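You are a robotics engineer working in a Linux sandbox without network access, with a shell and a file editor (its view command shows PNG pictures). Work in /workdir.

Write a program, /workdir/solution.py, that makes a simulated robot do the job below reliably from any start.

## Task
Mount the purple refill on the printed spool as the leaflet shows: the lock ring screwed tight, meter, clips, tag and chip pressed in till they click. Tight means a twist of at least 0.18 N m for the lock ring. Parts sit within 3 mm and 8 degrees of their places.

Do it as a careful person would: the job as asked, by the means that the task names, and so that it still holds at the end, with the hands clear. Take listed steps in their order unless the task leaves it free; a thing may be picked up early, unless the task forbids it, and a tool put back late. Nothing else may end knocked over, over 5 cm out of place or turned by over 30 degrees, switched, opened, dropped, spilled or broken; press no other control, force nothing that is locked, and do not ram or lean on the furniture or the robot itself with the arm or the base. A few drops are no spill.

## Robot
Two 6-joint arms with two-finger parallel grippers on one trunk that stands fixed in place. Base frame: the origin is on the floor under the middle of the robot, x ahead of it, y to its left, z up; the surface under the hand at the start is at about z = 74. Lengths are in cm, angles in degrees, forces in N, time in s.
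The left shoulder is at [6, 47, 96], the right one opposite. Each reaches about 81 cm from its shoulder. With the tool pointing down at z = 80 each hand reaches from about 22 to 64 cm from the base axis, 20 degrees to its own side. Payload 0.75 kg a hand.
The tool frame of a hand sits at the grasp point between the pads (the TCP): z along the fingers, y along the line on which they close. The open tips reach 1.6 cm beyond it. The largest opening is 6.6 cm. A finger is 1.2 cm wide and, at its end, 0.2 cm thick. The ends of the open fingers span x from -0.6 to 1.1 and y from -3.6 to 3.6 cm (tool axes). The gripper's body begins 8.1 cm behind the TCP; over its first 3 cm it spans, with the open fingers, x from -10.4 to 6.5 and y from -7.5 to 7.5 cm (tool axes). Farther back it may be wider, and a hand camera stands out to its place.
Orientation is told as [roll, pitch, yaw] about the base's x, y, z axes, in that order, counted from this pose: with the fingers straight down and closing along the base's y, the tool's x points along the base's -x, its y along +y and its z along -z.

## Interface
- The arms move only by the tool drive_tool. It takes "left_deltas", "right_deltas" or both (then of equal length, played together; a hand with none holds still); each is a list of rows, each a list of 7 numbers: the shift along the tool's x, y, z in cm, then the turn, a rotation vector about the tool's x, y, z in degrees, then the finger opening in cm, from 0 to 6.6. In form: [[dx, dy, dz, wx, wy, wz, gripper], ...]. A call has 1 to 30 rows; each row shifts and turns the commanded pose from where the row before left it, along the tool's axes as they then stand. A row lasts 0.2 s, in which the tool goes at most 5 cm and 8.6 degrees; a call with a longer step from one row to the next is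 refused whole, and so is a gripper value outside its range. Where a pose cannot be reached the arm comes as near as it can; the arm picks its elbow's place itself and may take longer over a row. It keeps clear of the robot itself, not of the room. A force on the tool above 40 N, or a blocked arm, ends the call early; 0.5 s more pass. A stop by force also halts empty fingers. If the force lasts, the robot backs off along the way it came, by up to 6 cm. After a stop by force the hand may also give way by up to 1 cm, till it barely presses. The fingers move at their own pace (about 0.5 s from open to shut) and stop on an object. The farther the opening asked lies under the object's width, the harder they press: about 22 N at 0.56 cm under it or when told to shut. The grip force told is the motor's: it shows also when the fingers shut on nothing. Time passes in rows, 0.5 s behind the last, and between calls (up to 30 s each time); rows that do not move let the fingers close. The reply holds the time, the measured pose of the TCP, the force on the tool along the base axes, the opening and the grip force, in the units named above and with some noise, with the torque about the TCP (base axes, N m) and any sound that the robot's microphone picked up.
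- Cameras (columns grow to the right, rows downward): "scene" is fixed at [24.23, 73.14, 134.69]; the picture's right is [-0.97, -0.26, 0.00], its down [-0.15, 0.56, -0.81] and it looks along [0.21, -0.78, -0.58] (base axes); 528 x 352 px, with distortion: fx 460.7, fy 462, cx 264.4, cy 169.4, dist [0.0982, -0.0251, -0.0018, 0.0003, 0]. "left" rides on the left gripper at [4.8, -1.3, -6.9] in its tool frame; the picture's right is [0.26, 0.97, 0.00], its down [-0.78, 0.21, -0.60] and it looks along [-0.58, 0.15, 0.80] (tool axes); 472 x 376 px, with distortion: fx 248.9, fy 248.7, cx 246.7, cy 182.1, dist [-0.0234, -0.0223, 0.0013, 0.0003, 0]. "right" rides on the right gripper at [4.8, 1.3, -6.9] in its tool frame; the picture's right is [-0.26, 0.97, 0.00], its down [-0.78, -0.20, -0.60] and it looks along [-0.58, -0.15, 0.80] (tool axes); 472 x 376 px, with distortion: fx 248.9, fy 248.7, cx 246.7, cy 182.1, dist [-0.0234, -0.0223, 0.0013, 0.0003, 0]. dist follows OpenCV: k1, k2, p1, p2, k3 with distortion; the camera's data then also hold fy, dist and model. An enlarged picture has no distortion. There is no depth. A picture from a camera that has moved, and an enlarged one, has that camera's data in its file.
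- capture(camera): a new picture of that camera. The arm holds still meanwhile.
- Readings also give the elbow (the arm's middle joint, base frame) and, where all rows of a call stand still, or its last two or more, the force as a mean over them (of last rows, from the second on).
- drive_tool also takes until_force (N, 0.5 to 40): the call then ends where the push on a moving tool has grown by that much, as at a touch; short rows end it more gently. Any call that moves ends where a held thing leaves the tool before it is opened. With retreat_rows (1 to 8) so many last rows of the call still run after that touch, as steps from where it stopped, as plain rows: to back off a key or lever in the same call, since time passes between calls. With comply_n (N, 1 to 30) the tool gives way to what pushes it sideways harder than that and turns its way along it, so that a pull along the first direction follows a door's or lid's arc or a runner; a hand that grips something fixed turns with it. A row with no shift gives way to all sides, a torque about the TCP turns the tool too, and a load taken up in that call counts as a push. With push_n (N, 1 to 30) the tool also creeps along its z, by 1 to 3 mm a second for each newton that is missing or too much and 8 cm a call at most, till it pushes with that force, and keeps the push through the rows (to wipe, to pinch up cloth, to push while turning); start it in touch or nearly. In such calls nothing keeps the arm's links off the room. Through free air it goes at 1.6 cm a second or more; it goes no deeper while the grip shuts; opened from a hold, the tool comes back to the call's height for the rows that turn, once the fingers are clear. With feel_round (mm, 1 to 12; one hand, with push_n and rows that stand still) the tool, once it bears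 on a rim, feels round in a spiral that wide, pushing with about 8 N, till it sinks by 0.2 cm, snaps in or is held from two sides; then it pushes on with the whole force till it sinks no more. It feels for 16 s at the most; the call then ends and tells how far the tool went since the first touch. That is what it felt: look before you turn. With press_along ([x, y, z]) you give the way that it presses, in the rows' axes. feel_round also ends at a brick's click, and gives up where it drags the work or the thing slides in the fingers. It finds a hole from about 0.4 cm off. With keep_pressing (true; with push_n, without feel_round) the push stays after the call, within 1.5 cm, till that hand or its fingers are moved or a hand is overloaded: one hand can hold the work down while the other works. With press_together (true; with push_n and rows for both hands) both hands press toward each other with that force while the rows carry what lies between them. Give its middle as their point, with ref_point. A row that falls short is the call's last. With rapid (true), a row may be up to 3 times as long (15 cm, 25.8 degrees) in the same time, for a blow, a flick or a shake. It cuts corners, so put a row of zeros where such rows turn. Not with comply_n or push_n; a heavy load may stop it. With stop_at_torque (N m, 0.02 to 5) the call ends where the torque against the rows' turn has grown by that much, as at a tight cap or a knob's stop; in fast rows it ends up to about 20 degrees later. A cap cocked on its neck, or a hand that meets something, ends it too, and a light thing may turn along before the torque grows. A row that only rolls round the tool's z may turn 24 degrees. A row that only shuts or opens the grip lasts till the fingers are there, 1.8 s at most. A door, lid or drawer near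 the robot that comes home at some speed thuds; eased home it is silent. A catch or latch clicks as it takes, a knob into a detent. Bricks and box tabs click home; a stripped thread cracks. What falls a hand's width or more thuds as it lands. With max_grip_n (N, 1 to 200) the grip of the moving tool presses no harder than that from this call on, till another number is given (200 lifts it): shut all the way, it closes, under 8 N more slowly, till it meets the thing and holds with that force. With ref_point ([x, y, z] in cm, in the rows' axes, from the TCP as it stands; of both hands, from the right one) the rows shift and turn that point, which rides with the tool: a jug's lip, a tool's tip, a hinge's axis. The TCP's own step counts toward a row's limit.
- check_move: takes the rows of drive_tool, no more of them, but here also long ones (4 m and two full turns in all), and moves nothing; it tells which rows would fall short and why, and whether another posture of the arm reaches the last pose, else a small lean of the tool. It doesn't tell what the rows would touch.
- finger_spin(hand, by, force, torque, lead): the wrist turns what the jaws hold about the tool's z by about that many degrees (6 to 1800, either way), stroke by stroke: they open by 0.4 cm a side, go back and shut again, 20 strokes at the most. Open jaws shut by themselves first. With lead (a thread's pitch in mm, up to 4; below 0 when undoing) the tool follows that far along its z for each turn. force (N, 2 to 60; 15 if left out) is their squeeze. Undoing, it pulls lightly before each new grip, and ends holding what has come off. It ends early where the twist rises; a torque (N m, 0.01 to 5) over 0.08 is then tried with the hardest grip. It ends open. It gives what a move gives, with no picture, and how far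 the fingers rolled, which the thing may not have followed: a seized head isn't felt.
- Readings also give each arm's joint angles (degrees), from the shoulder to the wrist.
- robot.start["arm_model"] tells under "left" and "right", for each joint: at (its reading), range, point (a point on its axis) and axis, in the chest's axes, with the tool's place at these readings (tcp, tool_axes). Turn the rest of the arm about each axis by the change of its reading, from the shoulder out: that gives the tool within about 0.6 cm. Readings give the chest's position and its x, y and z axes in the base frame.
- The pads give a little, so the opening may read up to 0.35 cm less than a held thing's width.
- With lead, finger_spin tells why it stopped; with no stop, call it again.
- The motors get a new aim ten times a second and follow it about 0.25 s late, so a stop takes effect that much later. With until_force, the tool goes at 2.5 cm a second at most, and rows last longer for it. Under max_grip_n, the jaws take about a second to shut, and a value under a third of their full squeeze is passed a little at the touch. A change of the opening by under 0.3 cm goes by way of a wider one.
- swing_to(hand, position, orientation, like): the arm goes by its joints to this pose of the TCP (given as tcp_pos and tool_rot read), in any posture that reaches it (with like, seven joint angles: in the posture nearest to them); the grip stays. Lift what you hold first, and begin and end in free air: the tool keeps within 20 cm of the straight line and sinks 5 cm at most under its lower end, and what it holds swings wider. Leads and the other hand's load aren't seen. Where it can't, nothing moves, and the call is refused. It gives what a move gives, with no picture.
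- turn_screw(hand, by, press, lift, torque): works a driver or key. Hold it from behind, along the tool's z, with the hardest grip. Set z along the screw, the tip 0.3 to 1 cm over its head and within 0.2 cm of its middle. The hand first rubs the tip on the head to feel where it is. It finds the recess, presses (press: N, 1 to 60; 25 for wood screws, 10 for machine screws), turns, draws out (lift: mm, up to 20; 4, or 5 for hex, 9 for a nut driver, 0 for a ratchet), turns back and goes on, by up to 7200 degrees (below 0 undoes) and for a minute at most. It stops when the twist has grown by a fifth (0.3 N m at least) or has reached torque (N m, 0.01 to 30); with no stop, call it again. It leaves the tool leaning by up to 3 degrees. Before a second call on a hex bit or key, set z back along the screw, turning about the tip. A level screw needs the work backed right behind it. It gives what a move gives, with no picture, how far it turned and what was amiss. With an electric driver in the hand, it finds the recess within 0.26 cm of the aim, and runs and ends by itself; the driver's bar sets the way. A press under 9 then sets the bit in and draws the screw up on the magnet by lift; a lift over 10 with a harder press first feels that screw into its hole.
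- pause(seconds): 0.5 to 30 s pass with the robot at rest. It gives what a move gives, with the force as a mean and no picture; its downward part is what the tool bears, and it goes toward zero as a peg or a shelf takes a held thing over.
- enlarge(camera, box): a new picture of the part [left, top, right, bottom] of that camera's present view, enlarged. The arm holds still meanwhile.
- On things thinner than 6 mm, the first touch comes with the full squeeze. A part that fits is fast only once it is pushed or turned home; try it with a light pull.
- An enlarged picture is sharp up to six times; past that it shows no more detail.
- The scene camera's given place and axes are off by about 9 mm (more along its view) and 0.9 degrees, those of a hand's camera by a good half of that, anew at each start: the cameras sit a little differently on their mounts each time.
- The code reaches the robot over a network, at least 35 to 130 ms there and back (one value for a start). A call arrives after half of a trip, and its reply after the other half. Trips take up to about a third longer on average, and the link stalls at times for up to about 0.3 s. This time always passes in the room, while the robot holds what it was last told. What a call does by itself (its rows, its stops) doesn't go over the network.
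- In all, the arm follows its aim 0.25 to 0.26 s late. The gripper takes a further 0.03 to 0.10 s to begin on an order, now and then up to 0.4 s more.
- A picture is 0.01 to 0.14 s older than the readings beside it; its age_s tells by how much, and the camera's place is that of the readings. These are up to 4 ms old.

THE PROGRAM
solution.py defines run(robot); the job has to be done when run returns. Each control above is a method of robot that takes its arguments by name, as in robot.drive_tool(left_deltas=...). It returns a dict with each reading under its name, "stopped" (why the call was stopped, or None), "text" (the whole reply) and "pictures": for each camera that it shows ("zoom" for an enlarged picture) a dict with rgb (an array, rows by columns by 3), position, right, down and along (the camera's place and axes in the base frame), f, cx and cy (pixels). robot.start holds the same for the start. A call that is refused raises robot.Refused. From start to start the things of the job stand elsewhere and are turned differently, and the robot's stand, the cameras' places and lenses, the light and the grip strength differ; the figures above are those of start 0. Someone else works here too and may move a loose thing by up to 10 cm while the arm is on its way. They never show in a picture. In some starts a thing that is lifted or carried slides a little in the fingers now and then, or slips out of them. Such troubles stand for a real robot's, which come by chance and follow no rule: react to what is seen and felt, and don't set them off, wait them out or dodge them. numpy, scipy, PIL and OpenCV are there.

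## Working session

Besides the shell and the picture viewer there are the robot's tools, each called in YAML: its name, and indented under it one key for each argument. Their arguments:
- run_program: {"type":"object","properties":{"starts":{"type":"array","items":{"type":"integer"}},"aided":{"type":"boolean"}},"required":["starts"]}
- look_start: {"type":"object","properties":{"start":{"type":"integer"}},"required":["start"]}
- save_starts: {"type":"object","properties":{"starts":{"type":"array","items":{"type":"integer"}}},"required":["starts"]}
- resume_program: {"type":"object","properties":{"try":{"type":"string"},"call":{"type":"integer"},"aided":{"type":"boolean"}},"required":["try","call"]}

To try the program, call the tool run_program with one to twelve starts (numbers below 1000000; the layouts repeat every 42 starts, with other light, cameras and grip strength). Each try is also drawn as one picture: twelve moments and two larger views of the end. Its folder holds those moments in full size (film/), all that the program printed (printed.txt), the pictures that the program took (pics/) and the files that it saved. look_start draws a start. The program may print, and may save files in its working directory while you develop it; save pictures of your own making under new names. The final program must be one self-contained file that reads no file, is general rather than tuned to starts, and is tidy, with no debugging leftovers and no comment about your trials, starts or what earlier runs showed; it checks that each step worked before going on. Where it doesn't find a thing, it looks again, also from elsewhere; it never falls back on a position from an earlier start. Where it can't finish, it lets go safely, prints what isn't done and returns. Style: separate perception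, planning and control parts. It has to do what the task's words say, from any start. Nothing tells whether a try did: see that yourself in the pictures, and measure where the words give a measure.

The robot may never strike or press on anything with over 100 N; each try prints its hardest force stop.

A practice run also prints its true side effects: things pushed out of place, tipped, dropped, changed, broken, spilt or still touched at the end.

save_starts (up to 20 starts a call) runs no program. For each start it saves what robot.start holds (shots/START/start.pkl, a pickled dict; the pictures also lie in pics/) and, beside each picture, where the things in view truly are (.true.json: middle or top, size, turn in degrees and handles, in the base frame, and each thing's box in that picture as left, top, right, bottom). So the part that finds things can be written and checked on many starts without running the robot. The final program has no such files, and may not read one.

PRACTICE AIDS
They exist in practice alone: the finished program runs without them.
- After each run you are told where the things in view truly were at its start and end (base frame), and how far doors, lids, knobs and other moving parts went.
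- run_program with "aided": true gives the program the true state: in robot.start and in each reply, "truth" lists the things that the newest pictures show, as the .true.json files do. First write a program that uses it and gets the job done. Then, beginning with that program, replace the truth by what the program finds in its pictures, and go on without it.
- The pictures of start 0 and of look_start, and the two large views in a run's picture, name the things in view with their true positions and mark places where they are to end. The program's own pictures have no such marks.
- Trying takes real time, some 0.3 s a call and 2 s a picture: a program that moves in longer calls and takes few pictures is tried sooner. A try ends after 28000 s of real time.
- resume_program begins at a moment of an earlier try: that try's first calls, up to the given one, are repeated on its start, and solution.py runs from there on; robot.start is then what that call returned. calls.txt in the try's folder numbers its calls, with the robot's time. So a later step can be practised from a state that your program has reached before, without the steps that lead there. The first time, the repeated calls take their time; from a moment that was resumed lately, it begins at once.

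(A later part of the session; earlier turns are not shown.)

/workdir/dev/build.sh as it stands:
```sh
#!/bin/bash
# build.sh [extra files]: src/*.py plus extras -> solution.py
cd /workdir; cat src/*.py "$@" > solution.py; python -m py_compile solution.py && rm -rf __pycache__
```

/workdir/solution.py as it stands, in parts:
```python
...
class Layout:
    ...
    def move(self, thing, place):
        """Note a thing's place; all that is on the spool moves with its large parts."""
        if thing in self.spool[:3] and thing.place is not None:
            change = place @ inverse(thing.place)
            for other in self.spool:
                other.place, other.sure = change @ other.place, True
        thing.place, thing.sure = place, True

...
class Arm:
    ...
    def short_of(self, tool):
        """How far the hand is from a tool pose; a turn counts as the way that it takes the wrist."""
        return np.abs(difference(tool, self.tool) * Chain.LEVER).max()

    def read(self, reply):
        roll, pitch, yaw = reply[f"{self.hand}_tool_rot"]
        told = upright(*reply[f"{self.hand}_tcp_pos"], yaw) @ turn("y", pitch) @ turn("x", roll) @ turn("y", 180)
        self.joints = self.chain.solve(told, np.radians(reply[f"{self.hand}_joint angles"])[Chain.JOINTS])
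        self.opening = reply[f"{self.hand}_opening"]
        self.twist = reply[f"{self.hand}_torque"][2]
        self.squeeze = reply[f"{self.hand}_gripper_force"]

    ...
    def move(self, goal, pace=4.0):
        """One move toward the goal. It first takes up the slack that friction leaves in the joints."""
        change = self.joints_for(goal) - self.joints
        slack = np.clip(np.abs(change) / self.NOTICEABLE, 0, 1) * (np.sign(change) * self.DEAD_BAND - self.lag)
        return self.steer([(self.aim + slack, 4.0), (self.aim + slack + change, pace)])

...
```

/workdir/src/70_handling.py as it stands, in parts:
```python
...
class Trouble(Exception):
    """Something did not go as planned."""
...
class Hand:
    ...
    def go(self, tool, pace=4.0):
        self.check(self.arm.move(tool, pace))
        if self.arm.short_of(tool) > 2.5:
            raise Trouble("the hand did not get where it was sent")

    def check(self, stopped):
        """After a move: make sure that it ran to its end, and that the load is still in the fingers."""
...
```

```bash
cd /workdir && cp dev/final_v3.py solution.py; for d in runs/055_*; do echo $d; grep -E "PRINT|!!|take|Traceback|Error" $d/notes.txt | cut -c1-220; done
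```

```text
runs/055_start1
#79 PRINT pod (33.47 39.93 74.06 y-0.0 l0.0) small chip (39.97 17.00 74.06 y38.0 l0.0)
#82 take chip left final=True w=1.4 askew=0.0 from (40.09 16.84 76.26 y-52.0 l0.0) to (33.67 40.23 76.26 y-0.0 l0.0) t=91
#100    !! drive_tool ['stops so far: 1, the hardest at 66 N', 'stopped in row 7 (left hand): the force on the tool passed its limit at 66 N (the readings are from after the stop); the commanded pose is now the measured 
#100 PRINT Trouble with the test: stopped in row 7 (left hand): the force on the tool passed its limit at 66 N (the readings are from after the stop); the commanded pose is now the measured one.
#101    !! drive_tool ['stops so far: 1, the hardest at 66 N']
#102    !! drive_tool ['stops so far: 1, the hardest at 66 N']
#103    !! drive_tool ['stops so far: 1, the hardest at 66 N']
#104    !! drive_tool ['stops so far: 1, the hardest at 66 N']
#106    !! drive_tool ['stops so far: 1, the hardest at 66 N']
#107    !! drive_tool ['stops so far: 1, the hardest at 66 N']
#108    !! drive_tool ['stops so far: 1, the hardest at 66 N']
#109    !! drive_tool ['stops so far: 1, the hardest at 66 N']
#111    !! drive_tool ['stops so far: 1, the hardest at 66 N']
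#112    !! drive_tool ['stops so far: 1, the hardest at 66 N']
#121    !! drive_tool ['stops so far: 1, the hardest at 66 N']
#124 PRINT pod now (34.44 39.62 74.06 y-0.0 l0.0) small (42.94 30.86 74.18 y91.6 l0.0)
#124 PRINT True
#125    !! drive_tool ['stops so far: 1, the hardest at 66 N']
runs/055_start39
#91 PRINT pod (29.07 30.66 74.04 y0.0 l0.0) small tag (37.01 15.90 74.04 y62.4 l0.0)
#94 take tag left final=True w=2.6 askew=0.0 from (37.19 15.81 76.24 y-27.6 l0.0) to (29.25 30.86 76.24 y-30.0 l0.0) t=108
#112    !! drive_tool ['stops so far: 1, the hardest at 59 N', 'stopped in row 8 (left hand): the force on the tool passed its limit at 59 N (the readings are from after the stop); the commanded pose is now the measured 
#112 PRINT Trouble with the test: stopped in row 8 (left hand): the force on the tool passed its limit at 59 N (the readings are from after the stop); the commanded pose is now the measured one.
#113    !! drive_tool ['stops so far: 1, the hardest at 59 N']
#114    !! drive_tool ['stops so far: 1, the hardest at 59 N']
#115    !! drive_tool ['stops so far: 1, the hardest at 59 N']
#116    !! drive_tool ['stops so far: 1, the hardest at 59 N']
#117    !! drive_tool ['stops so far: 1, the hardest at 59 N']
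#119    !! drive_tool ['stops so far: 1, the hardest at 59 N']
#120    !! drive_tool ['stops so far: 1, the hardest at 59 N']
#121    !! drive_tool ['stops so far: 1, the hardest at 59 N']
#122    !! drive_tool ['stops so far: 1, the hardest at 59 N']
#124    !! drive_tool ['stops so far: 1, the hardest at 59 N']
#125    !! drive_tool ['stops so far: 1, the hardest at 59 N']
#135    !! drive_tool ['stops so far: 1, the hardest at 59 N']
#138    !! drive_tool ['stops so far: 1, the hardest at 59 N']
#140    !! drive_tool ['stops so far: 1, the hardest at 59 N']
#142    !! drive_tool ['stops so far: 1, the hardest at 59 N']
#143    !! drive_tool ['stops so far: 1, the hardest at 59 N']
#144    !! drive_tool ['stops so far: 1, the hardest at 59 N']
#146 PRINT pod now (29.62 30.29 74.04 y-0.0 l0.0) small (36.96 40.03 74.02 y57.9 l0.0)
#146 PRINT True
#147    !! drive_tool ['stops so far: 1, the hardest at 59 N']
runs/055_start41
#80 PRINT pod (54.40 9.79 73.89 y0.0 l0.0) small chip (34.00 14.27 73.89 y-20.2 l0.0)
#83 take chip left final=True w=1.4 askew=0.0 from (33.97 14.28 76.19 y-20.2 l10.0) to (54.38 10.11 76.19 y-30.0 l10.0) t=93
#104 PRINT Trouble with the test: the hand did not get where it was sent.
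#105    !! drive_tool ['stops so far: 1, the hardest at 40 N', 'stopped in row 5 (left hand): the force on the tool passed its limit at 40 N (the readings are from after the stop); the commanded pose is now the measured 
#105 PRINT Trouble with the test: stopped in row 5 (left hand): the force on the tool passed its limit at 40 N (the readings are from after the stop); the commanded pose is now the measured one.
#106    !! drive_tool ['stops so far: 1, the hardest at 40 N']
#107    !! drive_tool ['stops so far: 1, the hardest at 40 N']
#108    !! drive_tool ['stops so far: 1, the hardest at 40 N']
#110    !! drive_tool ['stops so far: 1, the hardest at 40 N']
#111    !! drive_tool ['stops so far: 1, the hardest at 40 N']
#112    !! drive_tool ['stops so far: 1, the hardest at 40 N']
#113    !! drive_tool ['stops so far: 1, the hardest at 40 N']
#115    !! drive_tool ['stops so far: 1, the hardest at 40 N']
#116    !! drive_tool ['stops so far: 1, the hardest at 40 N']
#125    !! drive_tool ['stops so far: 1, the hardest at 40 N']
#129    !! drive_tool ['stops so far: 1, the hardest at 40 N']
#131    !! drive_tool ['stops so far: 1, the hardest at 40 N']
#133    !! drive_tool ['stops so far: 1, the hardest at 40 N']
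#134    !! drive_tool ['stops so far: 1, the hardest at 40 N']
#136 PRINT pod now (56.69 8.26 73.89 y-0.0 l0.0) small (49.04 11.98 73.96 y-31.5 l0.1)
#136 PRINT True
#137    !! drive_tool ['stops so far: 1, the hardest at 40 N']
```

```bash
cd /workdir && python3 - <<'E'
p='src/70_handling.py'; s=open(p).read()
old='''        self.check(self.arm.move(tool, pace))
        if self.arm.short_of(tool) > 2.5:
            raise Trouble("the hand did not get where it was sent")
'''
new='''        stopped = self.arm.move(tool, pace)
        if not stopped and self.arm.short_of(tool) > 2.5:
            stopped = "the hand did not get where it was sent"
        self.check(stopped)
'''
assert old in s; open(p,'w').write(s.replace(old,new))
E
dev/build.sh; cp solution.py dev/final_v3.py; diff dev/final_v2.py solution.py; awk 'length>120' solution.py; grep -nE "truth|pickle|open\(|dev_" solution.py; ls runs | sed 's/.*start//' | sort -nu | tr '\n' ' '
```

```text
621a622,623
> # What a hand has met without seeing it: as high as the tallest part, and anywhere round the fingers.
> OBSTACLE = Part("obstacle", None, ((0, 6.0, 0, HUB_HEIGHT),))
942c944
<         self.reserved, self.shunned = {}, []
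---
>         self.reserved, self.shunned, self.obstacles = {}, [], []
988c990
<         for thing in self.things:
---
>         for thing in self.things + self.obstacles:
1011c1013
<         for other in self.things:
---
>         for other in self.things + self.obstacles:
1408,1410c1410,1413
<         self.check(self.arm.move(tool, pace))
<         if self.arm.short_of(tool) > 2.5:
<             raise Trouble("the hand did not get where it was sent")
---
>         stopped = self.arm.move(tool, pace)
>         if not stopped and self.arm.short_of(tool) > 2.5:
>             stopped = "the hand did not get where it was sent"
>         self.check(stopped)
1413a1417,1418
>         if stopped:
>             self.layout.obstacles.append(Thing(OBSTACLE, shift(*self.arm.tool[:2, 3], self.layout.table)))
1426c1431
<         """Go to a tool pose, over the things on the table."""
---
>         """Go to a tool pose over the things on the table, and slowly where the way leads down among them."""
1429c1434,1435
<                 self.go(tool, 3.0 if self.held else 4.0)
---
>                 sinking = tool[2, 3] < min(self.arm.tool[2, 3] - 1, self.layout.table + HUB_HEIGHT + 2)
>                 self.go(tool, 1.2 if sinking else 3.0 if self.held else 4.0)
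1850c1856
<         """Set down what a hand still holds."""
---
>         """Set down what a hand still holds. Obstacles are then forgotten: the next look shows what is there."""
1855a1862
>         self.layout.obstacles.clear()
0 1 2 3 4 5 6 7 8 9 10 11 12 13 14 15 16 17 18 19 20 21 22 23 24 25 26 27 28 29 30 31 32 33 34 35 36 37 38 39 40 41 42 43 44 45 46 47 48 49 50 51 52 53 54 55 56 57 58 59 60 61 62 63 64 65 66 67 68 74 79 81 83 85 86 87 88 91 96 100 105 108 109 126 
```

run_program:
  starts: [130,125,151,142,92,94,97,103,107,112,118,120]

```text
start 130: the program ran to its end; ended at 1299 s after 946 calls; force stops 0; side effects: none; picture: runs/056_start130/film.png
truly, at the start (base frame, cm): spool hub middle [52.5, 16.9, 77.5], turned -90.0 degrees; refill coil middle [51.1, 33.9, 76.1], turned -160.0 degrees; spool flange middle [57.6, -0.9, 74.6], turned -107.0 degrees; desiccant pod middle [38.3, 33.5, 76.8], turned -91.0 degrees; lock ring middle [33.2, 6.5, 74.6], turned -92.0 degrees; humidity meter middle [63.5, 33.1, 74.8], turned 172.0 degrees; filament clip middle [40.7, 3.3, 74.6], turned -19.0 degrees; filament clip middle [45.7, -8.3, 74.6], turned -63.0 degrees; material tag middle [42.2, 14.5, 74.6], turned -136.0 degrees; colour chip middle [42.2, 22.8, 74.6], turned 136.0 degrees; blue pulley middle [47.0, 48.0, 74.8], turned 90.0 degrees; brown mailer right inner wall middle [42.3, 57.9, 74.1], turned to -0.0 degrees (shut 90.0, open 0.0); brown mailer right wall top middle [42.3, 61.2, 74.1], turned to -0.0 degrees (shut 90.0, open 0.0); folded blue t-shirt middle [65.0, -29.8, 77.1], turned -89.0 degrees; folded blue t-shirt middle [65.8, -29.3, 75.0], turned -91.0 degrees
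truly, at the end (base frame, cm): spool hub middle [39.1, 20.8, 77.5], turned -178.0 degrees; refill coil middle [39.1, 20.8, 76.5], turned 98.0 degrees; spool flange middle [39.1, 20.8, 79.2], turned -178.0 degrees; desiccant pod middle [39.0, 20.7, 77.2], turned -104.0 degrees; lock ring middle [39.1, 20.8, 80.4], turned -175.0 degrees; humidity meter middle [39.1, 20.8, 81.2], turned -178.0 degrees; filament clip middle [32.8, 20.6, 79.7], turned 1.0 degrees; filament clip middle [45.4, 21.0, 79.7], turned 2.0 degrees; material tag middle [39.0, 25.4, 79.6], turned -178.0 degrees; colour chip middle [39.3, 16.2, 79.6], turned 92.0 degrees; blue pulley middle [47.0, 48.0, 74.8], turned 90.0 degrees; brown mailer right inner wall middle [42.3, 57.9, 74.1], turned to -0.0 degrees (shut 90.0, open 0.0); brown mailer right wall top middle [42.3, 61.2, 74.1], turned to -0.0 degrees (shut 90.0, open 0.0); brown mailer right front ear middle [34.2, 65.8, 74.1], turned to -0.0 degrees (shut 90.0, open 0.0); brown mailer right outer wall middle [42.3, 64.6, 74.1], turned to -0.0 degrees (shut 90.0, open 0.0); brown mailer right back ear middle [50.4, 65.8, 74.1], turned to 0.0 degrees (shut 90.0, open 0.0)
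truly, parts that move: brown mailer right inner wall turns from 90 (shut) to 0 (open) degrees: -0 at the start, -0 to -0 on the way, -0 at the end; brown mailer right wall top turns from 90 (shut) to 0 (open) degrees: -0 at the start, -0 to -0 on the way, -0 at the end; brown mailer right back ear turns from 90 (shut) to 0 (open) degrees: 0 at the start, 0 to 0 on the way, 0 at the end; brown mailer right outer wall turns from 90 (shut) to 0 (open) degrees: -0 at the start, -0 to -0 on the way, -0 at the end; brown mailer right front ear turns from 90 (shut) to 0 (open) degrees: -0 at the start, -0 to -0 on the way, -0 at the end; brown mailer right lid wing turns from 90 (shut) to 0 (open) degrees: 0 at the start, 0 to 0 on the way, 0 at the end
Done: the calibration.
Trouble with the hub: the hub is not where it was.
Done: the hub.
Done: the coil.
Done: the flange.
Done: the lock ring.
Trouble with screwing the lock ring tight: the lock ring does not get tight.
Done: screwing the lock ring tight.
Done: the pod.
Done: the meter.
Done: the clip.
Done: the clip.
Done: the tag.
Done: the chip.
The refill is mounted.

start 125: the program ran to its end; ended at 1009 s after 751 calls; force stops 0; side effects: none; picture: runs/056_start125/film.png
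truly, at the start (base frame, cm): spool hub middle [47.5, 22.1, 77.5], turned 89.0 degrees; refill coil middle [49.9, 36.9, 76.1], turned 93.0 degrees; spool flange middle [57.4, -3.2, 74.6], turned 85.0 degrees; desiccant pod middle [54.9, 9.8, 76.8], turned -102.0 degrees; lock ring middle [39.0, 2.3, 74.6], turned -121.0 degrees; humidity meter middle [64.1, 23.6, 74.8], turned 168.0 degrees; filament clip middle [37.8, 32.7, 74.6], turned 161.0 degrees; filament clip middle [35.7, 36.9, 74.6], turned -137.0 degrees; material tag middle [37.1, -8.7, 74.6], turned -148.0 degrees; colour chip middle [34.5, 14.2, 74.6], turned 160.0 degrees; blue pulley middle [47.0, 48.0, 74.8], turned 90.0 degrees; brown mailer right inner wall middle [42.3, 57.9, 74.1], turned to -0.0 degrees (shut 90.0, open 0.0); brown mailer right wall top middle [42.3, 61.2, 74.1], turned to -0.0 degrees (shut 90.0, open 0.0); brown mailer right outer wall middle [42.3, 64.6, 74.1], turned to -0.0 degrees (shut 90.0, open 0.0); brown mailer right front ear middle [34.2, 65.8, 74.1], turned to -0.0 degrees (shut 90.0, open 0.0); brown mailer right back ear middle [50.3, 65.8, 74.1], turned to 0.0 degrees (shut 90.0, open 0.0)
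truly, at the end (base frame, cm): spool hub middle [37.4, 31.0, 77.5], turned -160.0 degrees; refill coil middle [37.4, 31.0, 76.5], turned 176.0 degrees; spool flange middle [37.4, 31.0, 79.2], turned -160.0 degrees; desiccant pod middle [37.4, 31.0, 77.2], turned -37.0 degrees; lock ring middle [37.4, 31.0, 80.4], turned -18.0 degrees; humidity meter middle [37.4, 31.0, 81.2], turned -160.0 degrees; filament clip middle [43.3, 33.2, 79.7], turned -160.0 degrees; filament clip middle [31.4, 28.8, 79.7], turned -160.0 degrees; material tag middle [35.8, 35.3, 79.6], turned -160.0 degrees; colour chip middle [38.9, 26.7, 79.6], turned 110.0 degrees; blue pulley middle [47.0, 48.0, 74.8], turned 90.0 degrees; brown mailer right inner wall middle [42.3, 57.9, 74.1], turned to -0.0 degrees (shut 90.0, open 0.0); brown mailer right wall top middle [42.3, 61.2, 74.1], turned to -0.0 degrees (shut 90.0, open 0.0); brown mailer right front ear middle [34.2, 65.8, 74.1], turned to -0.0 degrees (shut 90.0, open 0.0); brown mailer right outer wall middle [42.3, 64.6, 74.1], turned to -0.0 degrees (shut 90.0, open 0.0); brown mailer right back ear middle [50.3, 65.8, 74.1], turned to 0.0 degrees (shut 90.0, open 0.0)
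truly, parts that move: brown mailer right inner wall turns from 90 (shut) to 0 (open) degrees: -0 at the start, -0 to -0 on the way, -0 at the end; brown mailer right wall top turns from 90 (shut) to 0 (open) degrees: -0 at the start, -0 to -0 on the way, -0 at the end; brown mailer right outer wall turns from 90 (shut) to 0 (open) degrees: -0 at the start, -0 to -0 on the way, -0 at the end; brown mailer right front ear turns from 90 (shut) to 0 (open) degrees: -0 at the start, -0 to -0 on the way, -0 at the end; brown mailer right back ear turns from 90 (shut) to 0 (open) degrees: 0 at the start, 0 to 0 on the way, 0 at the end; brown mailer right lid wing turns from 90 (shut) to 0 (open) degrees: 0 at the start, 0 to 0 on the way, 0 at the end
Done: the calibration.
Done: the hub.
Done: the coil.
Done: the flange.
Done: the lock ring.
Done: screwing the lock ring tight.
Done: the pod.
Trouble with the meter: the meter slipped out of the fingers.
Done: the meter.
Done: the clip.
Done: the clip.
Done: the tag.
Done: the chip.
The refill is mounted.

start 151: the program ran to its end; ended at 999 s after 725 calls; force stops 0; side effects: none; picture: runs/056_start151/film.png
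truly, at the start (base frame, cm): spool hub middle [57.7, 14.2, 77.5], turned -101.0 degrees; refill coil middle [61.0, 34.5, 76.1], turned -90.0 degrees; spool flange middle [52.8, -4.2, 74.6], turned 91.0 degrees; desiccant pod middle [42.2, 28.4, 76.8], turned -8.0 degrees; lock ring middle [40.7, 2.7, 74.6], turned -91.0 degrees; humidity meter middle [44.5, 42.8, 74.8], turned -6.0 degrees; filament clip middle [43.8, 22.1, 74.6], turned -141.0 degrees; filament clip middle [48.0, 31.5, 74.6], turned -90.0 degrees; material tag middle [43.4, 13.9, 74.6], turned 122.0 degrees; colour chip middle [38.7, -6.9, 74.6], turned 68.0 degrees
truly, at the end (base frame, cm): spool hub middle [42.4, 17.5, 77.5], turned -48.0 degrees; refill coil middle [42.5, 17.5, 76.5], turned -53.0 degrees; spool flange middle [42.4, 17.5, 79.2], turned -48.0 degrees; desiccant pod middle [42.5, 17.6, 77.2], turned -42.0 degrees; lock ring middle [42.4, 17.5, 80.4], turned -103.0 degrees; humidity meter middle [42.4, 17.5, 81.2], turned -49.0 degrees; filament clip middle [46.6, 12.8, 79.7], turned 132.0 degrees; filament clip middle [38.2, 22.2, 79.7], turned -47.0 degrees; material tag middle [39.0, 14.5, 79.6], turned -48.0 degrees; colour chip middle [45.9, 20.6, 79.6], turned 132.0 degrees; blue pulley middle [52.0, 48.0, 74.8], turned 90.0 degrees; brown mailer right inner wall middle [47.3, 57.9, 74.1], turned to -0.0 degrees (shut 90.0, open 0.0); brown mailer right front ear middle [39.2, 65.8, 74.1], turned to -0.0 degrees (shut 90.0, open 0.0); brown mailer right wall top middle [47.3, 61.2, 74.1], turned to -0.0 degrees (shut 90.0, open 0.0); brown mailer right outer wall middle [47.3, 64.6, 74.1], turned to -0.0 degrees (shut 90.0, open 0.0)
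truly, parts that move: brown mailer right inner wall turns from 90 (shut) to 0 (open) degrees: -0 at the start, -0 to -0 on the way, -0 at the end; brown mailer right wall top turns from 90 (shut) to 0 (open) degrees: -0 at the start, -0 to -0 on the way, -0 at the end; brown mailer right outer wall turns from 90 (shut) to 0 (open) degrees: -0 at the start, -0 to -0 on the way, -0 at the end; brown mailer right back ear turns from 90 (shut) to 0 (open) degrees: 0 at the start, 0 to 0 on the way, 0 at the end; brown mailer right front ear turns from 90 (shut) to 0 (open) degrees: -0 at the start, -0 to -0 on the way, -0 at the end
Done: the calibration.
Done: the hub.
Done: the coil.
Trouble with the flange: the flange is not where it was.
Trouble with the flange: the flange slipped out of the fingers.
Done: the flange.
Done: the lock ring.
Done: screwing the lock ring tight.
Done: the pod.
Done: the meter.
Done: the clip.
Done: the clip.
Done: the tag.
Done: the chip.
The refill is mounted.

start 142: the program ran to its end; ended at 1172 s after 839 calls; force stops 0; side effects: none; picture: runs/056_start142/film.png
truly, at the start (base frame, cm): spool hub middle [47.5, 11.2, 77.5], turned -88.0 degrees; refill coil middle [52.6, 30.5, 76.1], turned -114.0 degrees; spool flange middle [48.7, -6.3, 74.6], turned 81.0 degrees; desiccant pod middle [38.9, 28.0, 76.8], turned -55.0 degrees; lock ring middle [29.5, 2.4, 74.6], turned -78.0 degrees; humidity meter middle [30.1, 25.9, 74.8], turned 92.0 degrees; filament clip middle [26.9, -5.5, 74.6], turned -8.0 degrees; filament clip middle [32.6, 33.5, 74.6], turned 126.0 degrees; material tag middle [31.4, -9.2, 74.6], turned 166.0 degrees; colour chip middle [36.8, -6.8, 74.6], turned -29.0 degrees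; blue pulley middle [42.0, 43.0, 74.8], turned 90.0 degrees; folded blue t-shirt middle [60.0, -34.8, 77.1], turned -89.0 degrees; leaflet middle [74.4, 17.3, 87.3], turned -89.0 degrees; folded blue t-shirt middle [60.8, -34.3, 75.0], turned -91.0 degrees
truly, at the end (base frame, cm): spool hub middle [37.2, 16.0, 77.5], turned 144.0 degrees; refill coil middle [37.2, 15.9, 76.5], turned 93.0 degrees; spool flange middle [37.2, 16.0, 79.2], turned 143.0 degrees; desiccant pod middle [37.2, 15.9, 77.2], turned -95.0 degrees; lock ring middle [37.2, 16.0, 80.4], turned -179.0 degrees; humidity meter middle [37.2, 16.0, 81.2], turned 143.0 degrees; filament clip middle [42.2, 12.2, 79.7], turned -37.0 degrees; filament clip middle [32.1, 19.7, 79.7], turned 143.0 degrees; material tag middle [39.9, 19.7, 79.6], turned 144.0 degrees; colour chip middle [34.4, 12.3, 79.6], turned -37.0 degrees; blue pulley middle [42.0, 43.0, 74.8], turned 90.0 degrees; brown mailer right inner wall middle [37.3, 52.9, 74.1], turned to -0.0 degrees (shut 90.0, open 0.0); brown mailer right wall top middle [37.3, 56.2, 74.1], turned to -0.0 degrees (shut 90.0, open 0.0); brown mailer right front ear middle [29.2, 60.8, 74.1], turned to -0.0 degrees (shut 90.0, open 0.0); brown mailer right outer wall middle [37.3, 59.6, 74.1], turned to -0.0 degrees (shut 90.0, open 0.0); brown mailer right back ear middle [45.4, 60.8, 74.1], turned to 0.0 degrees (shut 90.0, open 0.0)
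truly, parts that move: brown mailer right inner wall turns from 90 (shut) to 0 (open) degrees: -0 at the start, -0 to -0 on the way, -0 at the end; brown mailer right wall top turns from 90 (shut) to 0 (open) degrees: -0 at the start, -0 to -0 on the way, -0 at the end; brown mailer right outer wall turns from 90 (shut) to 0 (open) degrees: -0 at the start, -0 to -0 on the way, -0 at the end; brown mailer right back ear turns from 90 (shut) to 0 (open) degrees: 0 at the start, 0 to 0 on the way, 0 at the end; brown mailer right front ear turns from 90 (shut) to 0 (open) degrees: -0 at the start, -0 to -0 on the way, -0 at the end; brown mailer right lid wing turns from 90 (shut) to 0 (open) degrees: 0 at the start, 0 to 0 on the way, 0 at the end
Done: the calibration.
Trouble with the hub: the hub is not where it was.
Done: the hub.
Done: the coil.
Done: the flange.
Done: the lock ring.
Done: screwing the lock ring tight.
Trouble with the pod: the pod slipped out of the fingers.
Done: the pod.
Done: the meter.
Done: the clip.
Done: the clip.
Done: the tag.
Trouble with the chip: the chip does not go on.
Done: the chip.
The refill is mounted.

start 92: the program ran to its end; ended at 965 s after 694 calls; force stops 0; side effects: none; picture: runs/056_start92/film.png
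truly, at the start (base frame, cm): spool hub middle [48.7, -3.1, 77.5], turned 90.0 degrees; refill coil middle [57.1, 17.1, 76.1], turned -82.0 degrees; spool flange middle [57.9, -19.8, 74.6], turned 97.0 degrees; desiccant pod middle [42.4, 24.7, 76.8], turned -114.0 degrees; lock ring middle [34.4, -12.0, 74.6], turned -91.0 degrees; humidity meter middle [40.9, 14.4, 74.8], turned -47.0 degrees; filament clip middle [33.9, -5.9, 74.6], turned -61.0 degrees; filament clip middle [34.9, 16.7, 74.6], turned 62.0 degrees; material tag middle [33.8, -1.1, 74.6], turned 18.0 degrees; colour chip middle [45.1, -15.9, 74.6], turned 48.0 degrees; blue pulley middle [47.0, 33.0, 74.8], turned 90.0 degrees
truly, at the end (base frame, cm): spool hub middle [37.1, 4.0, 77.5], turned -19.0 degrees; refill coil middle [37.1, 3.9, 76.5], turned 108.0 degrees; spool flange middle [37.1, 4.0, 79.2], turned -19.0 degrees; desiccant pod middle [37.1, 4.0, 77.2], turned -102.0 degrees; lock ring middle [37.1, 4.0, 80.4], turned 50.0 degrees; humidity meter middle [37.1, 4.0, 81.2], turned -19.0 degrees; filament clip middle [31.2, 6.0, 79.7], turned -19.0 degrees; filament clip middle [43.1, 2.0, 79.7], turned 160.0 degrees; material tag middle [35.6, -0.4, 79.6], turned -18.0 degrees; colour chip middle [38.6, 8.3, 79.6], turned 162.0 degrees; brown mailer right front ear middle [34.2, 50.8, 74.1], turned to -0.0 degrees (shut 90.0, open 0.0); brown mailer right inner wall middle [42.3, 42.9, 74.1], turned to -0.0 degrees (shut 90.0, open 0.0); brown mailer right wall top middle [42.3, 46.2, 74.1], turned to -0.0 degrees (shut 90.0, open 0.0); blue pulley middle [47.0, 33.0, 74.8], turned 90.0 degrees; brown mailer right outer wall middle [42.3, 49.6, 74.1], turned to -0.0 degrees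 (shut 90.0, open 0.0); brown mailer front wall middle [34.1, 61.5, 74.1], turned to 0.0 degrees (shut 90.0, open 0.0)
truly, parts that move: brown mailer right inner wall turns from 90 (shut) to 0 (open) degrees: -0 at the start, -0 to -0 on the way, -0 at the end; brown mailer right wall top turns from 90 (shut) to 0 (open) degrees: -0 at the start, -0 to -0 on the way, -0 at the end; brown mailer right outer wall turns from 90 (shut) to 0 (open) degrees: -0 at the start, -0 to -0 on the way, -0 at the end; brown mailer right front ear turns from 90 (shut) to 0 (open) degrees: -0 at the start, -0 to -0 on the way, -0 at the end; brown mailer right back ear turns from 90 (shut) to 0 (open) degrees: 0 at the start, 0 to 0 on the way, 0 at the end; brown mailer front wall turns from 90 (shut) to 0 (open) degrees: 0 at the start, 0 to 0 on the way, 0 at the end
Done: the calibration.
Done: the hub.
Trouble with the coil: the coil is not where it was.
Done: the coil.
Done: the flange.
Done: the lock ring.
Done: screwing the lock ring tight.
Done: the pod.
Done: the meter.
Done: the clip.
Done: the clip.
Done: the tag.
Done: the chip.
The refill is mounted.

start 94: the program ran to its end; ended at 899 s after 635 calls; force stops 0; side effects: none; picture: runs/056_start94/film.png
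truly, at the start (base frame, cm): spool hub middle [47.5, 12.7, 77.5], turned 135.0 degrees; refill coil middle [49.5, 30.9, 76.1], turned 83.0 degrees; spool flange middle [51.6, -6.1, 74.6], turned 94.0 degrees; desiccant pod middle [32.2, 16.0, 76.8], turned 23.0 degrees; lock ring middle [26.9, 2.4, 74.6], turned -94.0 degrees; humidity meter middle [28.2, 37.0, 74.8], turned -142.0 degrees; filament clip middle [31.2, -3.8, 74.6], turned 89.0 degrees; filament clip middle [34.7, -8.0, 74.6], turned 135.0 degrees; material tag middle [38.4, -13.6, 74.6], turned 54.0 degrees; colour chip middle [33.4, 2.0, 74.6], turned 120.0 degrees; folded blue t-shirt middle [60.0, -34.8, 77.1], turned -89.0 degrees; folded blue t-shirt middle [60.8, -34.3, 75.0], turned -91.0 degrees; blue pulley middle [42.0, 43.0, 74.8], turned 90.0 degrees
truly, at the end (base frame, cm): spool hub middle [46.4, 13.4, 77.5], turned 111.0 degrees; refill coil middle [46.3, 13.5, 76.5], turned 0.0 degrees; spool flange middle [46.4, 13.4, 79.2], turned 111.0 degrees; desiccant pod middle [46.4, 13.3, 77.2], turned -47.0 degrees; lock ring middle [46.4, 13.4, 80.4], turned 178.0 degrees; humidity meter middle [46.4, 13.4, 81.2], turned 110.0 degrees; filament clip middle [44.2, 19.3, 79.7], turned 110.0 degrees; filament clip middle [48.6, 7.5, 79.7], turned 109.0 degrees; material tag middle [50.7, 15.0, 79.6], turned 110.0 degrees; colour chip middle [42.1, 11.8, 79.6], turned -159.0 degrees; blue pulley middle [42.0, 43.0, 74.8], turned 90.0 degrees; brown mailer right inner wall middle [37.3, 52.9, 74.1], turned to -0.0 degrees (shut 90.0, open 0.0); brown mailer right wall top middle [37.3, 56.2, 74.1], turned to -0.0 degrees (shut 90.0, open 0.0); brown mailer right front ear middle [29.2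, 60.8, 74.1], turned to -0.0 degrees (shut 90.0, open 0.0); brown mailer right outer wall middle [37.3, 59.6, 74.1], turned to -0.0 degrees (shut 90.0, open 0.0); brown mailer right back ear middle [45.3, 60.8, 74.1], turned to 0.0 degrees (shut 90.0, open 0.0)
truly, parts that move: brown mailer right inner wall turns from 90 (shut) to 0 (open) degrees: -0 at the start, -0 to -0 on the way, -0 at the end; brown mailer right wall top turns from 90 (shut) to 0 (open) degrees: -0 at the start, -0 to -0 on the way, -0 at the end; brown mailer right back ear turns from 90 (shut) to 0 (open) degrees: 0 at the start, 0 to 0 on the way, 0 at the end; brown mailer right outer wall turns from 90 (shut) to 0 (open) degrees: -0 at the start, -0 to -0 on the way, -0 at the end; brown mailer right lid wing turns from 90 (shut) to 0 (open) degrees: 0 at the start, 0 to 0 on the way, 0 at the end; brown mailer right front ear turns from 90 (shut) to 0 (open) degrees: -0 at the start, -0 to -0 on the way, -0 at the end
Done: the calibration.
Done: the hub.
Done: the coil.
Done: the flange.
Done: the lock ring.
Done: screwing the lock ring tight.
Done: the pod.
Done: the meter.
Done: the clip.
Done: the clip.
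Done: the tag.
Done: the chip.
The refill is mounted.

start 97: the program ran to its end; ended at 734 s after 590 calls; force stops 0; side effects: none; picture: runs/056_start97/film.png
truly, at the start (base frame, cm): spool hub middle [52.1, 22.8, 77.5], turned -90.0 degrees; refill coil middle [53.7, 39.3, 76.1], turned -26.0 degrees; spool flange middle [46.8, 4.1, 74.6], turned -75.0 degrees; desiccant pod middle [30.3, 39.7, 76.8], turned 52.0 degrees; lock ring middle [31.0, 9.0, 74.6], turned -71.0 degrees; humidity meter middle [32.7, 47.9, 74.8], turned -128.0 degrees; filament clip middle [26.0, 33.2, 74.6], turned 82.0 degrees; filament clip middle [29.8, 18.6, 74.6], turned 170.0 degrees; material tag middle [30.3, 1.8, 74.6], turned -23.0 degrees; colour chip middle [42.3, 18.6, 74.6], turned 50.0 degrees; blue pulley middle [42.0, 53.0, 74.8], turned 90.0 degrees; brown mailer right inner wall middle [37.3, 62.9, 74.1], turned to -0.0 degrees (shut 90.0, open 0.0); folded blue t-shirt middle [60.0, -24.8, 77.1], turned -89.0 degrees; folded blue t-shirt middle [60.8, -24.3, 75.0], turned -91.0 degrees; brown mailer right wall top middle [37.3, 66.2, 74.1], turned to -0.0 degrees (shut 90.0, open 0.0); brown mailer right outer wall middle [37.3, 69.6, 74.1], turned to -0.0 degrees (shut 90.0, open 0.0)
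truly, at the end (base frame, cm): spool hub middle [47.9, 26.5, 77.5], turned 66.0 degrees; refill coil middle [47.8, 26.4, 76.5], turned 101.0 degrees; spool flange middle [47.9, 26.5, 79.2], turned 66.0 degrees; desiccant pod middle [47.9, 26.5, 77.2], turned 70.0 degrees; lock ring middle [47.9, 26.5, 80.4], turned 88.0 degrees; humidity meter middle [47.9, 26.5, 81.2], turned -114.0 degrees; filament clip middle [50.4, 32.2, 79.7], turned 66.0 degrees; filament clip middle [45.3, 20.7, 79.7], turned -114.0 degrees; material tag middle [52.1, 24.6, 79.6], turned 66.0 degrees; colour chip middle [43.6, 28.3, 79.6], turned 66.0 degrees; blue pulley middle [42.0, 53.0, 74.8], turned 90.0 degrees; brown mailer right inner wall middle [37.3, 62.9, 74.1], turned to -0.0 degrees (shut 90.0, open 0.0); brown mailer right wall top middle [37.3, 66.2, 74.1], turned to -0.0 degrees (shut 90.0, open 0.0); brown mailer right front ear middle [29.2, 70.8, 74.1], turned to -0.0 degrees (shut 90.0, open 0.0); folded blue t-shirt middle [60.0, -24.8, 77.1], turned -89.0 degrees; brown mailer right outer wall middle [37.3, 69.6, 74.1], turned to -0.0 degrees (shut 90.0, open 0.0)
truly, parts that move: brown mailer right inner wall turns from 90 (shut) to 0 (open) degrees: -0 at the start, -0 to -0 on the way, -0 at the end; brown mailer right wall top turns from 90 (shut) to 0 (open) degrees: -0 at the start, -0 to -0 on the way, -0 at the end; brown mailer right outer wall turns from 90 (shut) to 0 (open) degrees: -0 at the start, -0 to -0 on the way, -0 at the end; brown mailer right back ear turns from 90 (shut) to 0 (open) degrees: 0 at the start, 0 to 0 on the way, 0 at the end; brown mailer right front ear turns from 90 (shut) to 0 (open) degrees: -0 at the start, -0 to -0 on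 the way, -0 at the end; brown mailer right lid wing turns from 90 (shut) to 0 (open) degrees: 0 at the start, 0 to 0 on the way, 0 at the end
Done: the calibration.
Trouble with the hub: the hub slipped out of the fingers.
Done: the hub.
Done: the coil.
Done: the flange.
Done: the lock ring.
Done: screwing the lock ring tight.
Done: the pod.
Done: the meter.
Done: the clip.
Done: the clip.
Done: the tag.
Done: the chip.
The refill is mounted.

start 103: the program ran to its end; ended at 935 s after 649 calls; force stops 0; side effects: none; picture: runs/056_start103/film.png
truly, at the start (base frame, cm): spool hub middle [44.7, 10.4, 77.5], turned 87.0 degrees; refill coil middle [49.2, 27.4, 76.1], turned 21.0 degrees; spool flange middle [48.0, -7.5, 74.6], turned -65.0 degrees; desiccant pod middle [29.7, -11.7, 76.8], turned 41.0 degrees; lock ring middle [30.4, 1.1, 74.6], turned -117.0 degrees; humidity meter middle [31.1, 30.9, 74.8], turned -160.0 degrees; filament clip middle [57.0, 8.6, 74.6], turned -54.0 degrees; filament clip middle [32.7, 43.6, 74.6], turned -62.0 degrees; material tag middle [26.1, 20.2, 74.6], turned -48.0 degrees; colour chip middle [32.0, -5.3, 74.6], turned -171.0 degrees; blue pulley middle [42.0, 43.0, 74.8], turned 90.0 degrees; brown mailer right inner wall middle [37.3, 52.9, 74.1], turned to -0.0 degrees (shut 90.0, open 0.0); brown mailer right wall top middle [37.3, 56.2, 74.1], turned to -0.0 degrees (shut 90.0, open 0.0); leaflet middle [72.2, 14.7, 87.3], turned -84.0 degrees; brown mailer right back ear middle [45.4, 60.8, 74.1], turned to 0.0 degrees (shut 90.0, open 0.0); brown mailer right outer wall middle [37.3, 59.6, 74.1], turned to -0.0 degrees (shut 90.0, open 0.0)
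truly, at the end (base frame, cm): spool hub middle [36.7, 13.4, 77.5], turned -85.0 degrees; refill coil middle [36.7, 13.4, 76.5], turned 146.0 degrees; spool flange middle [36.7, 13.4, 79.2], turned -85.0 degrees; lock ring middle [36.7, 13.4, 80.4], turned 15.0 degrees; humidity meter middle [36.7, 13.4, 81.2], turned 95.0 degrees; filament clip middle [37.3, 7.2, 79.7], turned -85.0 degrees; filament clip middle [36.2, 19.7, 79.7], turned -85.0 degrees; material tag middle [32.2, 13.0, 79.6], turned -85.0 degrees; colour chip middle [41.3, 13.8, 79.6], turned -84.0 degrees; blue pulley middle [42.0, 43.0, 74.8], turned 90.0 degrees; brown mailer right inner wall middle [37.3, 52.9, 74.1], turned to -0.0 degrees (shut 90.0, open 0.0); brown mailer right wall top middle [37.3, 56.2, 74.1], turned to -0.0 degrees (shut 90.0, open 0.0); brown mailer right front ear middle [29.2, 60.8, 74.1], turned to -0.0 degrees (shut 90.0, open 0.0); brown mailer right outer wall middle [37.3, 59.6, 74.1], turned to -0.0 degrees (shut 90.0, open 0.0); brown mailer right back ear middle [45.4, 60.8, 74.1], turned to 0.0 degrees (shut 90.0, open 0.0); folded blue t-shirt middle [60.0, -34.8, 77.1], turned -89.0 degrees
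truly, parts that move: brown mailer right inner wall turns from 90 (shut) to 0 (open) degrees: -0 at the start, -0 to -0 on the way, -0 at the end; brown mailer right wall top turns from 90 (shut) to 0 (open) degrees: -0 at the start, -0 to -0 on the way, -0 at the end; brown mailer right back ear turns from 90 (shut) to 0 (open) degrees: 0 at the start, 0 to 0 on the way, 0 at the end; brown mailer right outer wall turns from 90 (shut) to 0 (open) degrees: -0 at the start, -0 to -0 on the way, -0 at the end; brown mailer right front ear turns from 90 (shut) to 0 (open) degrees: -0 at the start, -0 to -0 on the way, -0 at the end; brown mailer right lid wing turns from 90 (shut) to 0 (open) degrees: 0 at the start, 0 to 0 on the way, 0 at the end
Done: the calibration.
Done: the hub.
Done: the coil.
Done: the flange.
Done: the lock ring.
Done: screwing the lock ring tight.
Done: the pod.
Done: the meter.
Trouble with the clip: the clip is not where it was.
Done: the clip.
Done: the clip.
Done: the tag.
Done: the chip.
The refill is mounted.

start 107: the program ran to its end; ended at 1009 s after 703 calls; force stops 0; side effects: none; picture: runs/056_start107/film.png
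truly, at the start (base frame, cm): spool hub middle [57.5, 15.1, 77.5], turned 83.0 degrees; refill coil middle [52.1, 37.9, 76.1], turned 94.0 degrees; spool flange middle [59.5, -4.0, 74.6], turned 115.0 degrees; desiccant pod middle [34.6, 24.6, 76.8], turned 103.0 degrees; lock ring middle [36.2, 4.8, 74.6], turned -85.0 degrees; humidity meter middle [36.6, 16.2, 74.8], turned 74.0 degrees; filament clip middle [44.3, 21.5, 74.6], turned -162.0 degrees; filament clip middle [43.2, 11.8, 74.6], turned -133.0 degrees; material tag middle [46.9, 16.0, 74.6], turned -49.0 degrees; colour chip middle [31.1, -7.8, 74.6], turned -110.0 degrees; blue pulley middle [47.0, 48.0, 74.8], turned 90.0 degrees; folded blue t-shirt middle [65.0, -29.8, 77.1], turned -89.0 degrees
truly, at the end (base frame, cm): spool hub middle [34.4, 28.4, 77.5], turned 51.0 degrees; refill coil middle [34.4, 28.4, 76.5], turned -6.0 degrees; spool flange middle [34.4, 28.4, 79.2], turned 51.0 degrees; desiccant pod middle [34.5, 28.5, 77.2], turned 109.0 degrees; lock ring middle [34.4, 28.4, 80.4], turned -77.0 degrees; humidity meter middle [34.4, 28.4, 81.2], turned 50.0 degrees; filament clip middle [38.4, 33.3, 79.7], turned -129.0 degrees; filament clip middle [30.4, 23.6, 79.7], turned -129.0 degrees; material tag middle [38.0, 25.5, 79.6], turned -129.0 degrees; colour chip middle [30.9, 31.3, 79.6], turned -40.0 degrees; blue pulley middle [47.0, 48.0, 74.8], turned 90.0 degrees; brown mailer right inner wall middle [42.3, 57.9, 74.1], turned to -0.0 degrees (shut 90.0, open 0.0); brown mailer right wall top middle [42.3, 61.2, 74.1], turned to -0.0 degrees (shut 90.0, open 0.0); brown mailer right front ear middle [34.2, 65.8, 74.1], turned to -0.0 degrees (shut 90.0, open 0.0);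 brown mailer right outer wall middle [42.3, 64.6, 74.1], turned to -0.0 degrees (shut 90.0, open 0.0); brown mailer right back ear middle [50.3, 65.8, 74.1], turned to 0.0 degrees (shut 90.0, open 0.0)
truly, parts that move: brown mailer right inner wall turns from 90 (shut) to 0 (open) degrees: -0 at the start, -0 to -0 on the way, -0 at the end; brown mailer right wall top turns from 90 (shut) to 0 (open) degrees: -0 at the start, -0 to -0 on the way, -0 at the end; brown mailer right back ear turns from 90 (shut) to 0 (open) degrees: 0 at the start, 0 to 0 on the way, 0 at the end; brown mailer right outer wall turns from 90 (shut) to 0 (open) degrees: -0 at the start, -0 to -0 on the way, -0 at the end; brown mailer right front ear turns from 90 (shut) to 0 (open) degrees: -0 at the start, -0 to -0 on the way, -0 at the end; brown mailer right lid wing turns from 90 (shut) to 0 (open) degrees: 0 at the start, 0 to 0 on the way, 0 at the end
Done: the calibration.
Done: the hub.
Trouble with the coil: the hub is not where it was.
Done: the coil.
Done: the flange.
Done: the lock ring.
Done: screwing the lock ring tight.
Done: the pod.
Done: the meter.
Done: the clip.
Done: the clip.
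Done: the tag.
Done: the chip.
The refill is mounted.

start 112: the program ran to its end; ended at 1209 s after 909 calls; force stops 0; side effects: none; picture: runs/056_start112/film.png
truly, at the start (base frame, cm): spool hub middle [54.7, 5.6, 77.5], turned -76.0 degrees; refill coil middle [55.5, 24.9, 76.1], turned 161.0 degrees; spool flange middle [55.2, -14.0, 74.6], turned -85.0 degrees; desiccant pod middle [35.6, 16.6, 76.8], turned 96.0 degrees; lock ring middle [38.4, -2.0, 74.6], turned -90.0 degrees; humidity meter middle [38.6, 25.3, 74.8], turned -59.0 degrees; filament clip middle [29.4, 0.8, 74.6], turned 42.0 degrees; filament clip middle [30.5, -8.1, 74.6], turned -48.0 degrees; material tag middle [41.4, -8.3, 74.6], turned -17.0 degrees; colour chip middle [43.5, 9.3, 74.6], turned -27.0 degrees; blue pulley middle [47.0, 38.0, 74.8], turned 90.0 degrees; folded blue t-shirt middle [65.0, -39.8, 77.1], turned -89.0 degrees; folded blue t-shirt middle [65.8, -39.3, 75.0], turned -91.0 degrees
truly, at the end (base frame, cm): spool hub middle [33.6, 16.6, 77.5], turned 12.0 degrees; refill coil middle [33.6, 16.7, 76.5], turned -151.0 degrees; spool flange middle [33.6, 16.6, 79.2], turned 12.0 degrees; desiccant pod middle [33.5, 16.7, 77.2], turned 33.0 degrees; lock ring middle [33.6, 16.6, 80.4], turned -43.0 degrees; humidity meter middle [33.6, 16.6, 81.2], turned 12.0 degrees; filament clip middle [39.7, 17.9, 79.7], turned 12.0 degrees; filament clip middle [27.4, 15.3, 79.7], turned 10.0 degrees; material tag middle [34.5, 12.1, 79.6], turned 12.0 degrees; colour chip middle [32.6, 21.1, 79.6], turned -79.0 degrees; brown mailer right inner wall middle [42.3, 47.9, 74.1], turned to -0.0 degrees (shut 90.0, open 0.0); blue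 pulley middle [47.0, 38.0, 74.8], turned 90.0 degrees; brown mailer right front ear middle [34.2, 55.8, 74.1], turned to -0.0 degrees (shut 90.0, open 0.0); brown mailer right wall top middle [42.3, 51.2, 74.1], turned to -0.0 degrees (shut 90.0, open 0.0); brown mailer right outer wall middle [42.3, 54.6, 74.1], turned to -0.0 degrees (shut 90.0, open 0.0); brown mailer right back ear middle [50.3, 55.8, 74.1], turned to 0.0 degrees (shut 90.0, open 0.0)
truly, parts that move: brown mailer right inner wall turns from 90 (shut) to 0 (open) degrees: -0 at the start, -0 to -0 on the way, -0 at the end; brown mailer right wall top turns from 90 (shut) to 0 (open) degrees: -0 at the start, -0 to -0 on the way, -0 at the end; brown mailer right outer wall turns from 90 (shut) to 0 (open) degrees: -0 at the start, -0 to -0 on the way, -0 at the end; brown mailer right back ear turns from 90 (shut) to 0 (open) degrees: 0 at the start, 0 to 0 on the way, 0 at the end; brown mailer right front ear turns from 90 (shut) to 0 (open) degrees: -0 at the start, -0 to -0 on the way, -0 at the end; brown mailer right lid wing turns from 90 (shut) to 0 (open) degrees: 0 at the start, 0 to 0 on the way, 0 at the end
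Done: the calibration.
Done: the hub.
Done: the coil.
Done: the flange.
Done: the lock ring.
Trouble with screwing the lock ring tight: the lock ring does not get tight.
Done: screwing the lock ring tight.
Done: the pod.
Done: the meter.
Done: the clip.
Done: the clip.
Done: the tag.
Done: the chip.
The refill is mounted.

start 118: the program ran to its end; ended at 931 s after 686 calls; force stops 0; side effects: none; picture: runs/056_start118/film.png
truly, at the start (base frame, cm): spool hub middle [52.5, 7.8, 77.5], turned 163.0 degrees; refill coil middle [59.2, 25.0, 76.1], turned 78.0 degrees; spool flange middle [52.3, -12.8, 74.6], turned -67.0 degrees; desiccant pod middle [36.4, 30.2, 76.8], turned 118.0 degrees; lock ring middle [33.3, -0.8, 74.6], turned -100.0 degrees; humidity meter middle [31.1, 6.6, 74.8], turned -92.0 degrees; filament clip middle [39.0, -9.8, 74.6], turned 52.0 degrees; filament clip middle [45.2, 30.2, 74.6], turned 158.0 degrees; material tag middle [28.2, 12.9, 74.6], turned 88.0 degrees; colour chip middle [35.2, 13.5, 74.6], turned -26.0 degrees; blue pulley middle [47.0, 38.0, 74.8], turned 90.0 degrees; brown mailer right inner wall middle [42.3, 47.9, 74.1], turned to -0.0 degrees (shut 90.0, open 0.0)
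truly, at the end (base frame, cm): spool hub middle [40.2, 18.1, 77.5], turned 112.0 degrees; refill coil middle [40.2, 18.0, 76.5], turned 101.0 degrees; spool flange middle [40.2, 18.0, 79.2], turned 112.0 degrees; desiccant pod middle [40.3, 18.0, 77.2], turned 141.0 degrees; lock ring middle [40.2, 18.1, 80.4], turned -109.0 degrees; humidity meter middle [40.2, 18.1, 81.2], turned -68.0 degrees; filament clip middle [42.6, 12.2, 79.7], turned 113.0 degrees; filament clip middle [37.9, 23.9, 79.7], turned 113.0 degrees; material tag middle [44.5, 19.7, 79.7], turned 113.0 degrees; colour chip middle [36.0, 16.3, 79.7], turned 22.0 degrees; brown mailer right inner wall middle [42.3, 47.9, 74.1], turned to -0.0 degrees (shut 90.0, open 0.0); blue pulley middle [47.0, 38.0, 74.8], turned 90.0 degrees; brown mailer right front ear middle [34.2, 55.8, 74.1], turned to -0.0 degrees (shut 90.0, open 0.0); brown mailer right wall top middle [42.3, 51.2, 74.1], turned to -0.0 degrees (shut 90.0, open 0.0); brown mailer right outer wall middle [42.3, 54.6, 74.1], turned to -0.0 degrees (shut 90.0, open 0.0); brown mailer front wall middle [34.1, 66.5, 74.1], turned to 0.0 degrees (shut 90.0, open 0.0)
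truly, parts that move: brown mailer right inner wall turns from 90 (shut) to 0 (open) degrees: -0 at the start, -0 to -0 on the way, -0 at the end; brown mailer right wall top turns from 90 (shut) to 0 (open) degrees: -0 at the start, -0 to -0 on the way, -0 at the end; brown mailer right outer wall turns from 90 (shut) to 0 (open) degrees: -0 at the start, -0 to -0 on the way, -0 at the end; brown mailer right lid wing turns from 90 (shut) to 0 (open) degrees: 0 at the start, 0 to 0 on the way, 0 at the end; brown mailer right front ear turns from 90 (shut) to 0 (open) degrees: -0 at the start, -0 to -0 on the way, -0 at the end; brown mailer front wall turns from 90 (shut) to 0 (open) degrees: 0 at the start, 0 to 0 on the way, 0 at the end; brown mailer right back ear turns from 90 (shut) to 0 (open) degrees: 0 at the start, 0 to 0 on the way, 0 at the end
Done: the calibration.
Done: the hub.
Done: the coil.
Done: the flange.
Done: the lock ring.
Done: screwing the lock ring tight.
Done: the pod.
Done: the meter.
Done: the clip.
Done: the clip.
Done: the tag.
Done: the chip.
The refill is mounted.

start 120: the program ran to its end; ended at 1015 s after 709 calls; force stops 0; side effects: none; picture: runs/056_start120/film.png
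truly, at the start (base frame, cm): spool hub middle [59.3, 21.7, 77.5], turned -1.0 degrees; refill coil middle [48.3, 37.8, 76.1], turned -87.0 degrees; spool flange middle [55.8, 3.7, 74.6], turned -5.0 degrees; desiccant pod middle [32.5, 31.0, 76.8], turned 120.0 degrees; lock ring middle [34.3, 14.4, 74.6], turned -87.0 degrees; humidity meter middle [38.4, 52.6, 74.8], turned 151.0 degrees; filament clip middle [46.6, 27.2, 74.6], turned 75.0 degrees; filament clip middle [39.0, 28.5, 74.6], turned -134.0 degrees; material tag middle [35.2, 3.4, 74.6], turned 21.0 degrees; colour chip middle [43.1, 15.0, 74.6], turned -8.0 degrees; blue pulley middle [47.0, 53.0, 74.8], turned 90.0 degrees; brown mailer right inner wall middle [42.3, 62.9, 74.1], turned to -0.0 degrees (shut 90.0, open 0.0); brown mailer right wall top middle [42.3, 66.2, 74.1], turned to -0.0 degrees (shut 90.0, open 0.0); folded blue t-shirt middle [65.0, -24.8, 77.1], turned -89.0 degrees; brown mailer right outer wall middle [42.3, 69.6, 74.1], turned to -0.0 degrees (shut 90.0, open 0.0); folded blue t-shirt middle [65.8, -24.3, 75.0], turned -91.0 degrees
truly, at the end (base frame, cm): spool hub middle [54.0, 25.6, 77.5], turned -32.0 degrees; refill coil middle [54.0, 25.6, 76.5], turned -106.0 degrees; spool flange middle [54.0, 25.6, 79.2], turned -32.0 degrees; desiccant pod middle [53.9, 25.7, 77.2], turned 102.0 degrees; lock ring middle [54.0, 25.6, 80.4], turned -160.0 degrees; humidity meter middle [54.0, 25.6, 81.2], turned 148.0 degrees; filament clip middle [59.3, 22.3, 79.7], turned 148.0 degrees; filament clip middle [48.6, 28.9, 79.7], turned 148.0 degrees; material tag middle [51.5, 21.7, 79.6], turned 148.0 degrees; colour chip middle [56.4, 29.5, 79.6], turned 149.0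 degrees; blue pulley middle [47.0, 53.0, 74.8], turned 90.0 degrees; brown mailer right inner wall middle [42.3, 62.9, 74.1], turned to -0.0 degrees (shut 90.0, open 0.0); brown mailer right wall top middle [42.3, 66.2, 74.1], turned to -0.0 degrees (shut 90.0, open 0.0); brown mailer right front ear middle [34.2, 70.8, 74.1], turned to -0.0 degrees (shut 90.0, open 0.0); brown mailer right outer wall middle [42.3, 69.6, 74.1], turned to -0.0 degrees (shut 90.0, open 0.0)
truly, parts that move: brown mailer right inner wall turns from 90 (shut) to 0 (open) degrees: -0 at the start, -0 to -0 on the way, -0 at the end; brown mailer right wall top turns from 90 (shut) to 0 (open) degrees: -0 at the start, -0 to -0 on the way, -0 at the end; brown mailer right outer wall turns from 90 (shut) to 0 (open) degrees: -0 at the start, -0 to -0 on the way, -0 at the end; brown mailer right back ear turns from 90 (shut) to 0 (open) degrees: 0 at the start, 0 to 0 on the way, 0 at the end; brown mailer right front ear turns from 90 (shut) to 0 (open) degrees: -0 at the start, -0 to -0 on the way, -0 at the end; brown mailer right lid wing turns from 90 (shut) to 0 (open) degrees: 0 at the start, 0 to 0 on the way, 0 at the end
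Done: the calibration.
Done: the hub.
Done: the coil.
Done: the flange.
Trouble with the lock ring: the lock ring is not where it was.
Done: the lock ring.
Done: screwing the lock ring tight.
Done: the pod.
Done: the meter.
Done: the clip.
Done: the clip.
Done: the tag.
Done: the chip.
The refill is mounted.
```

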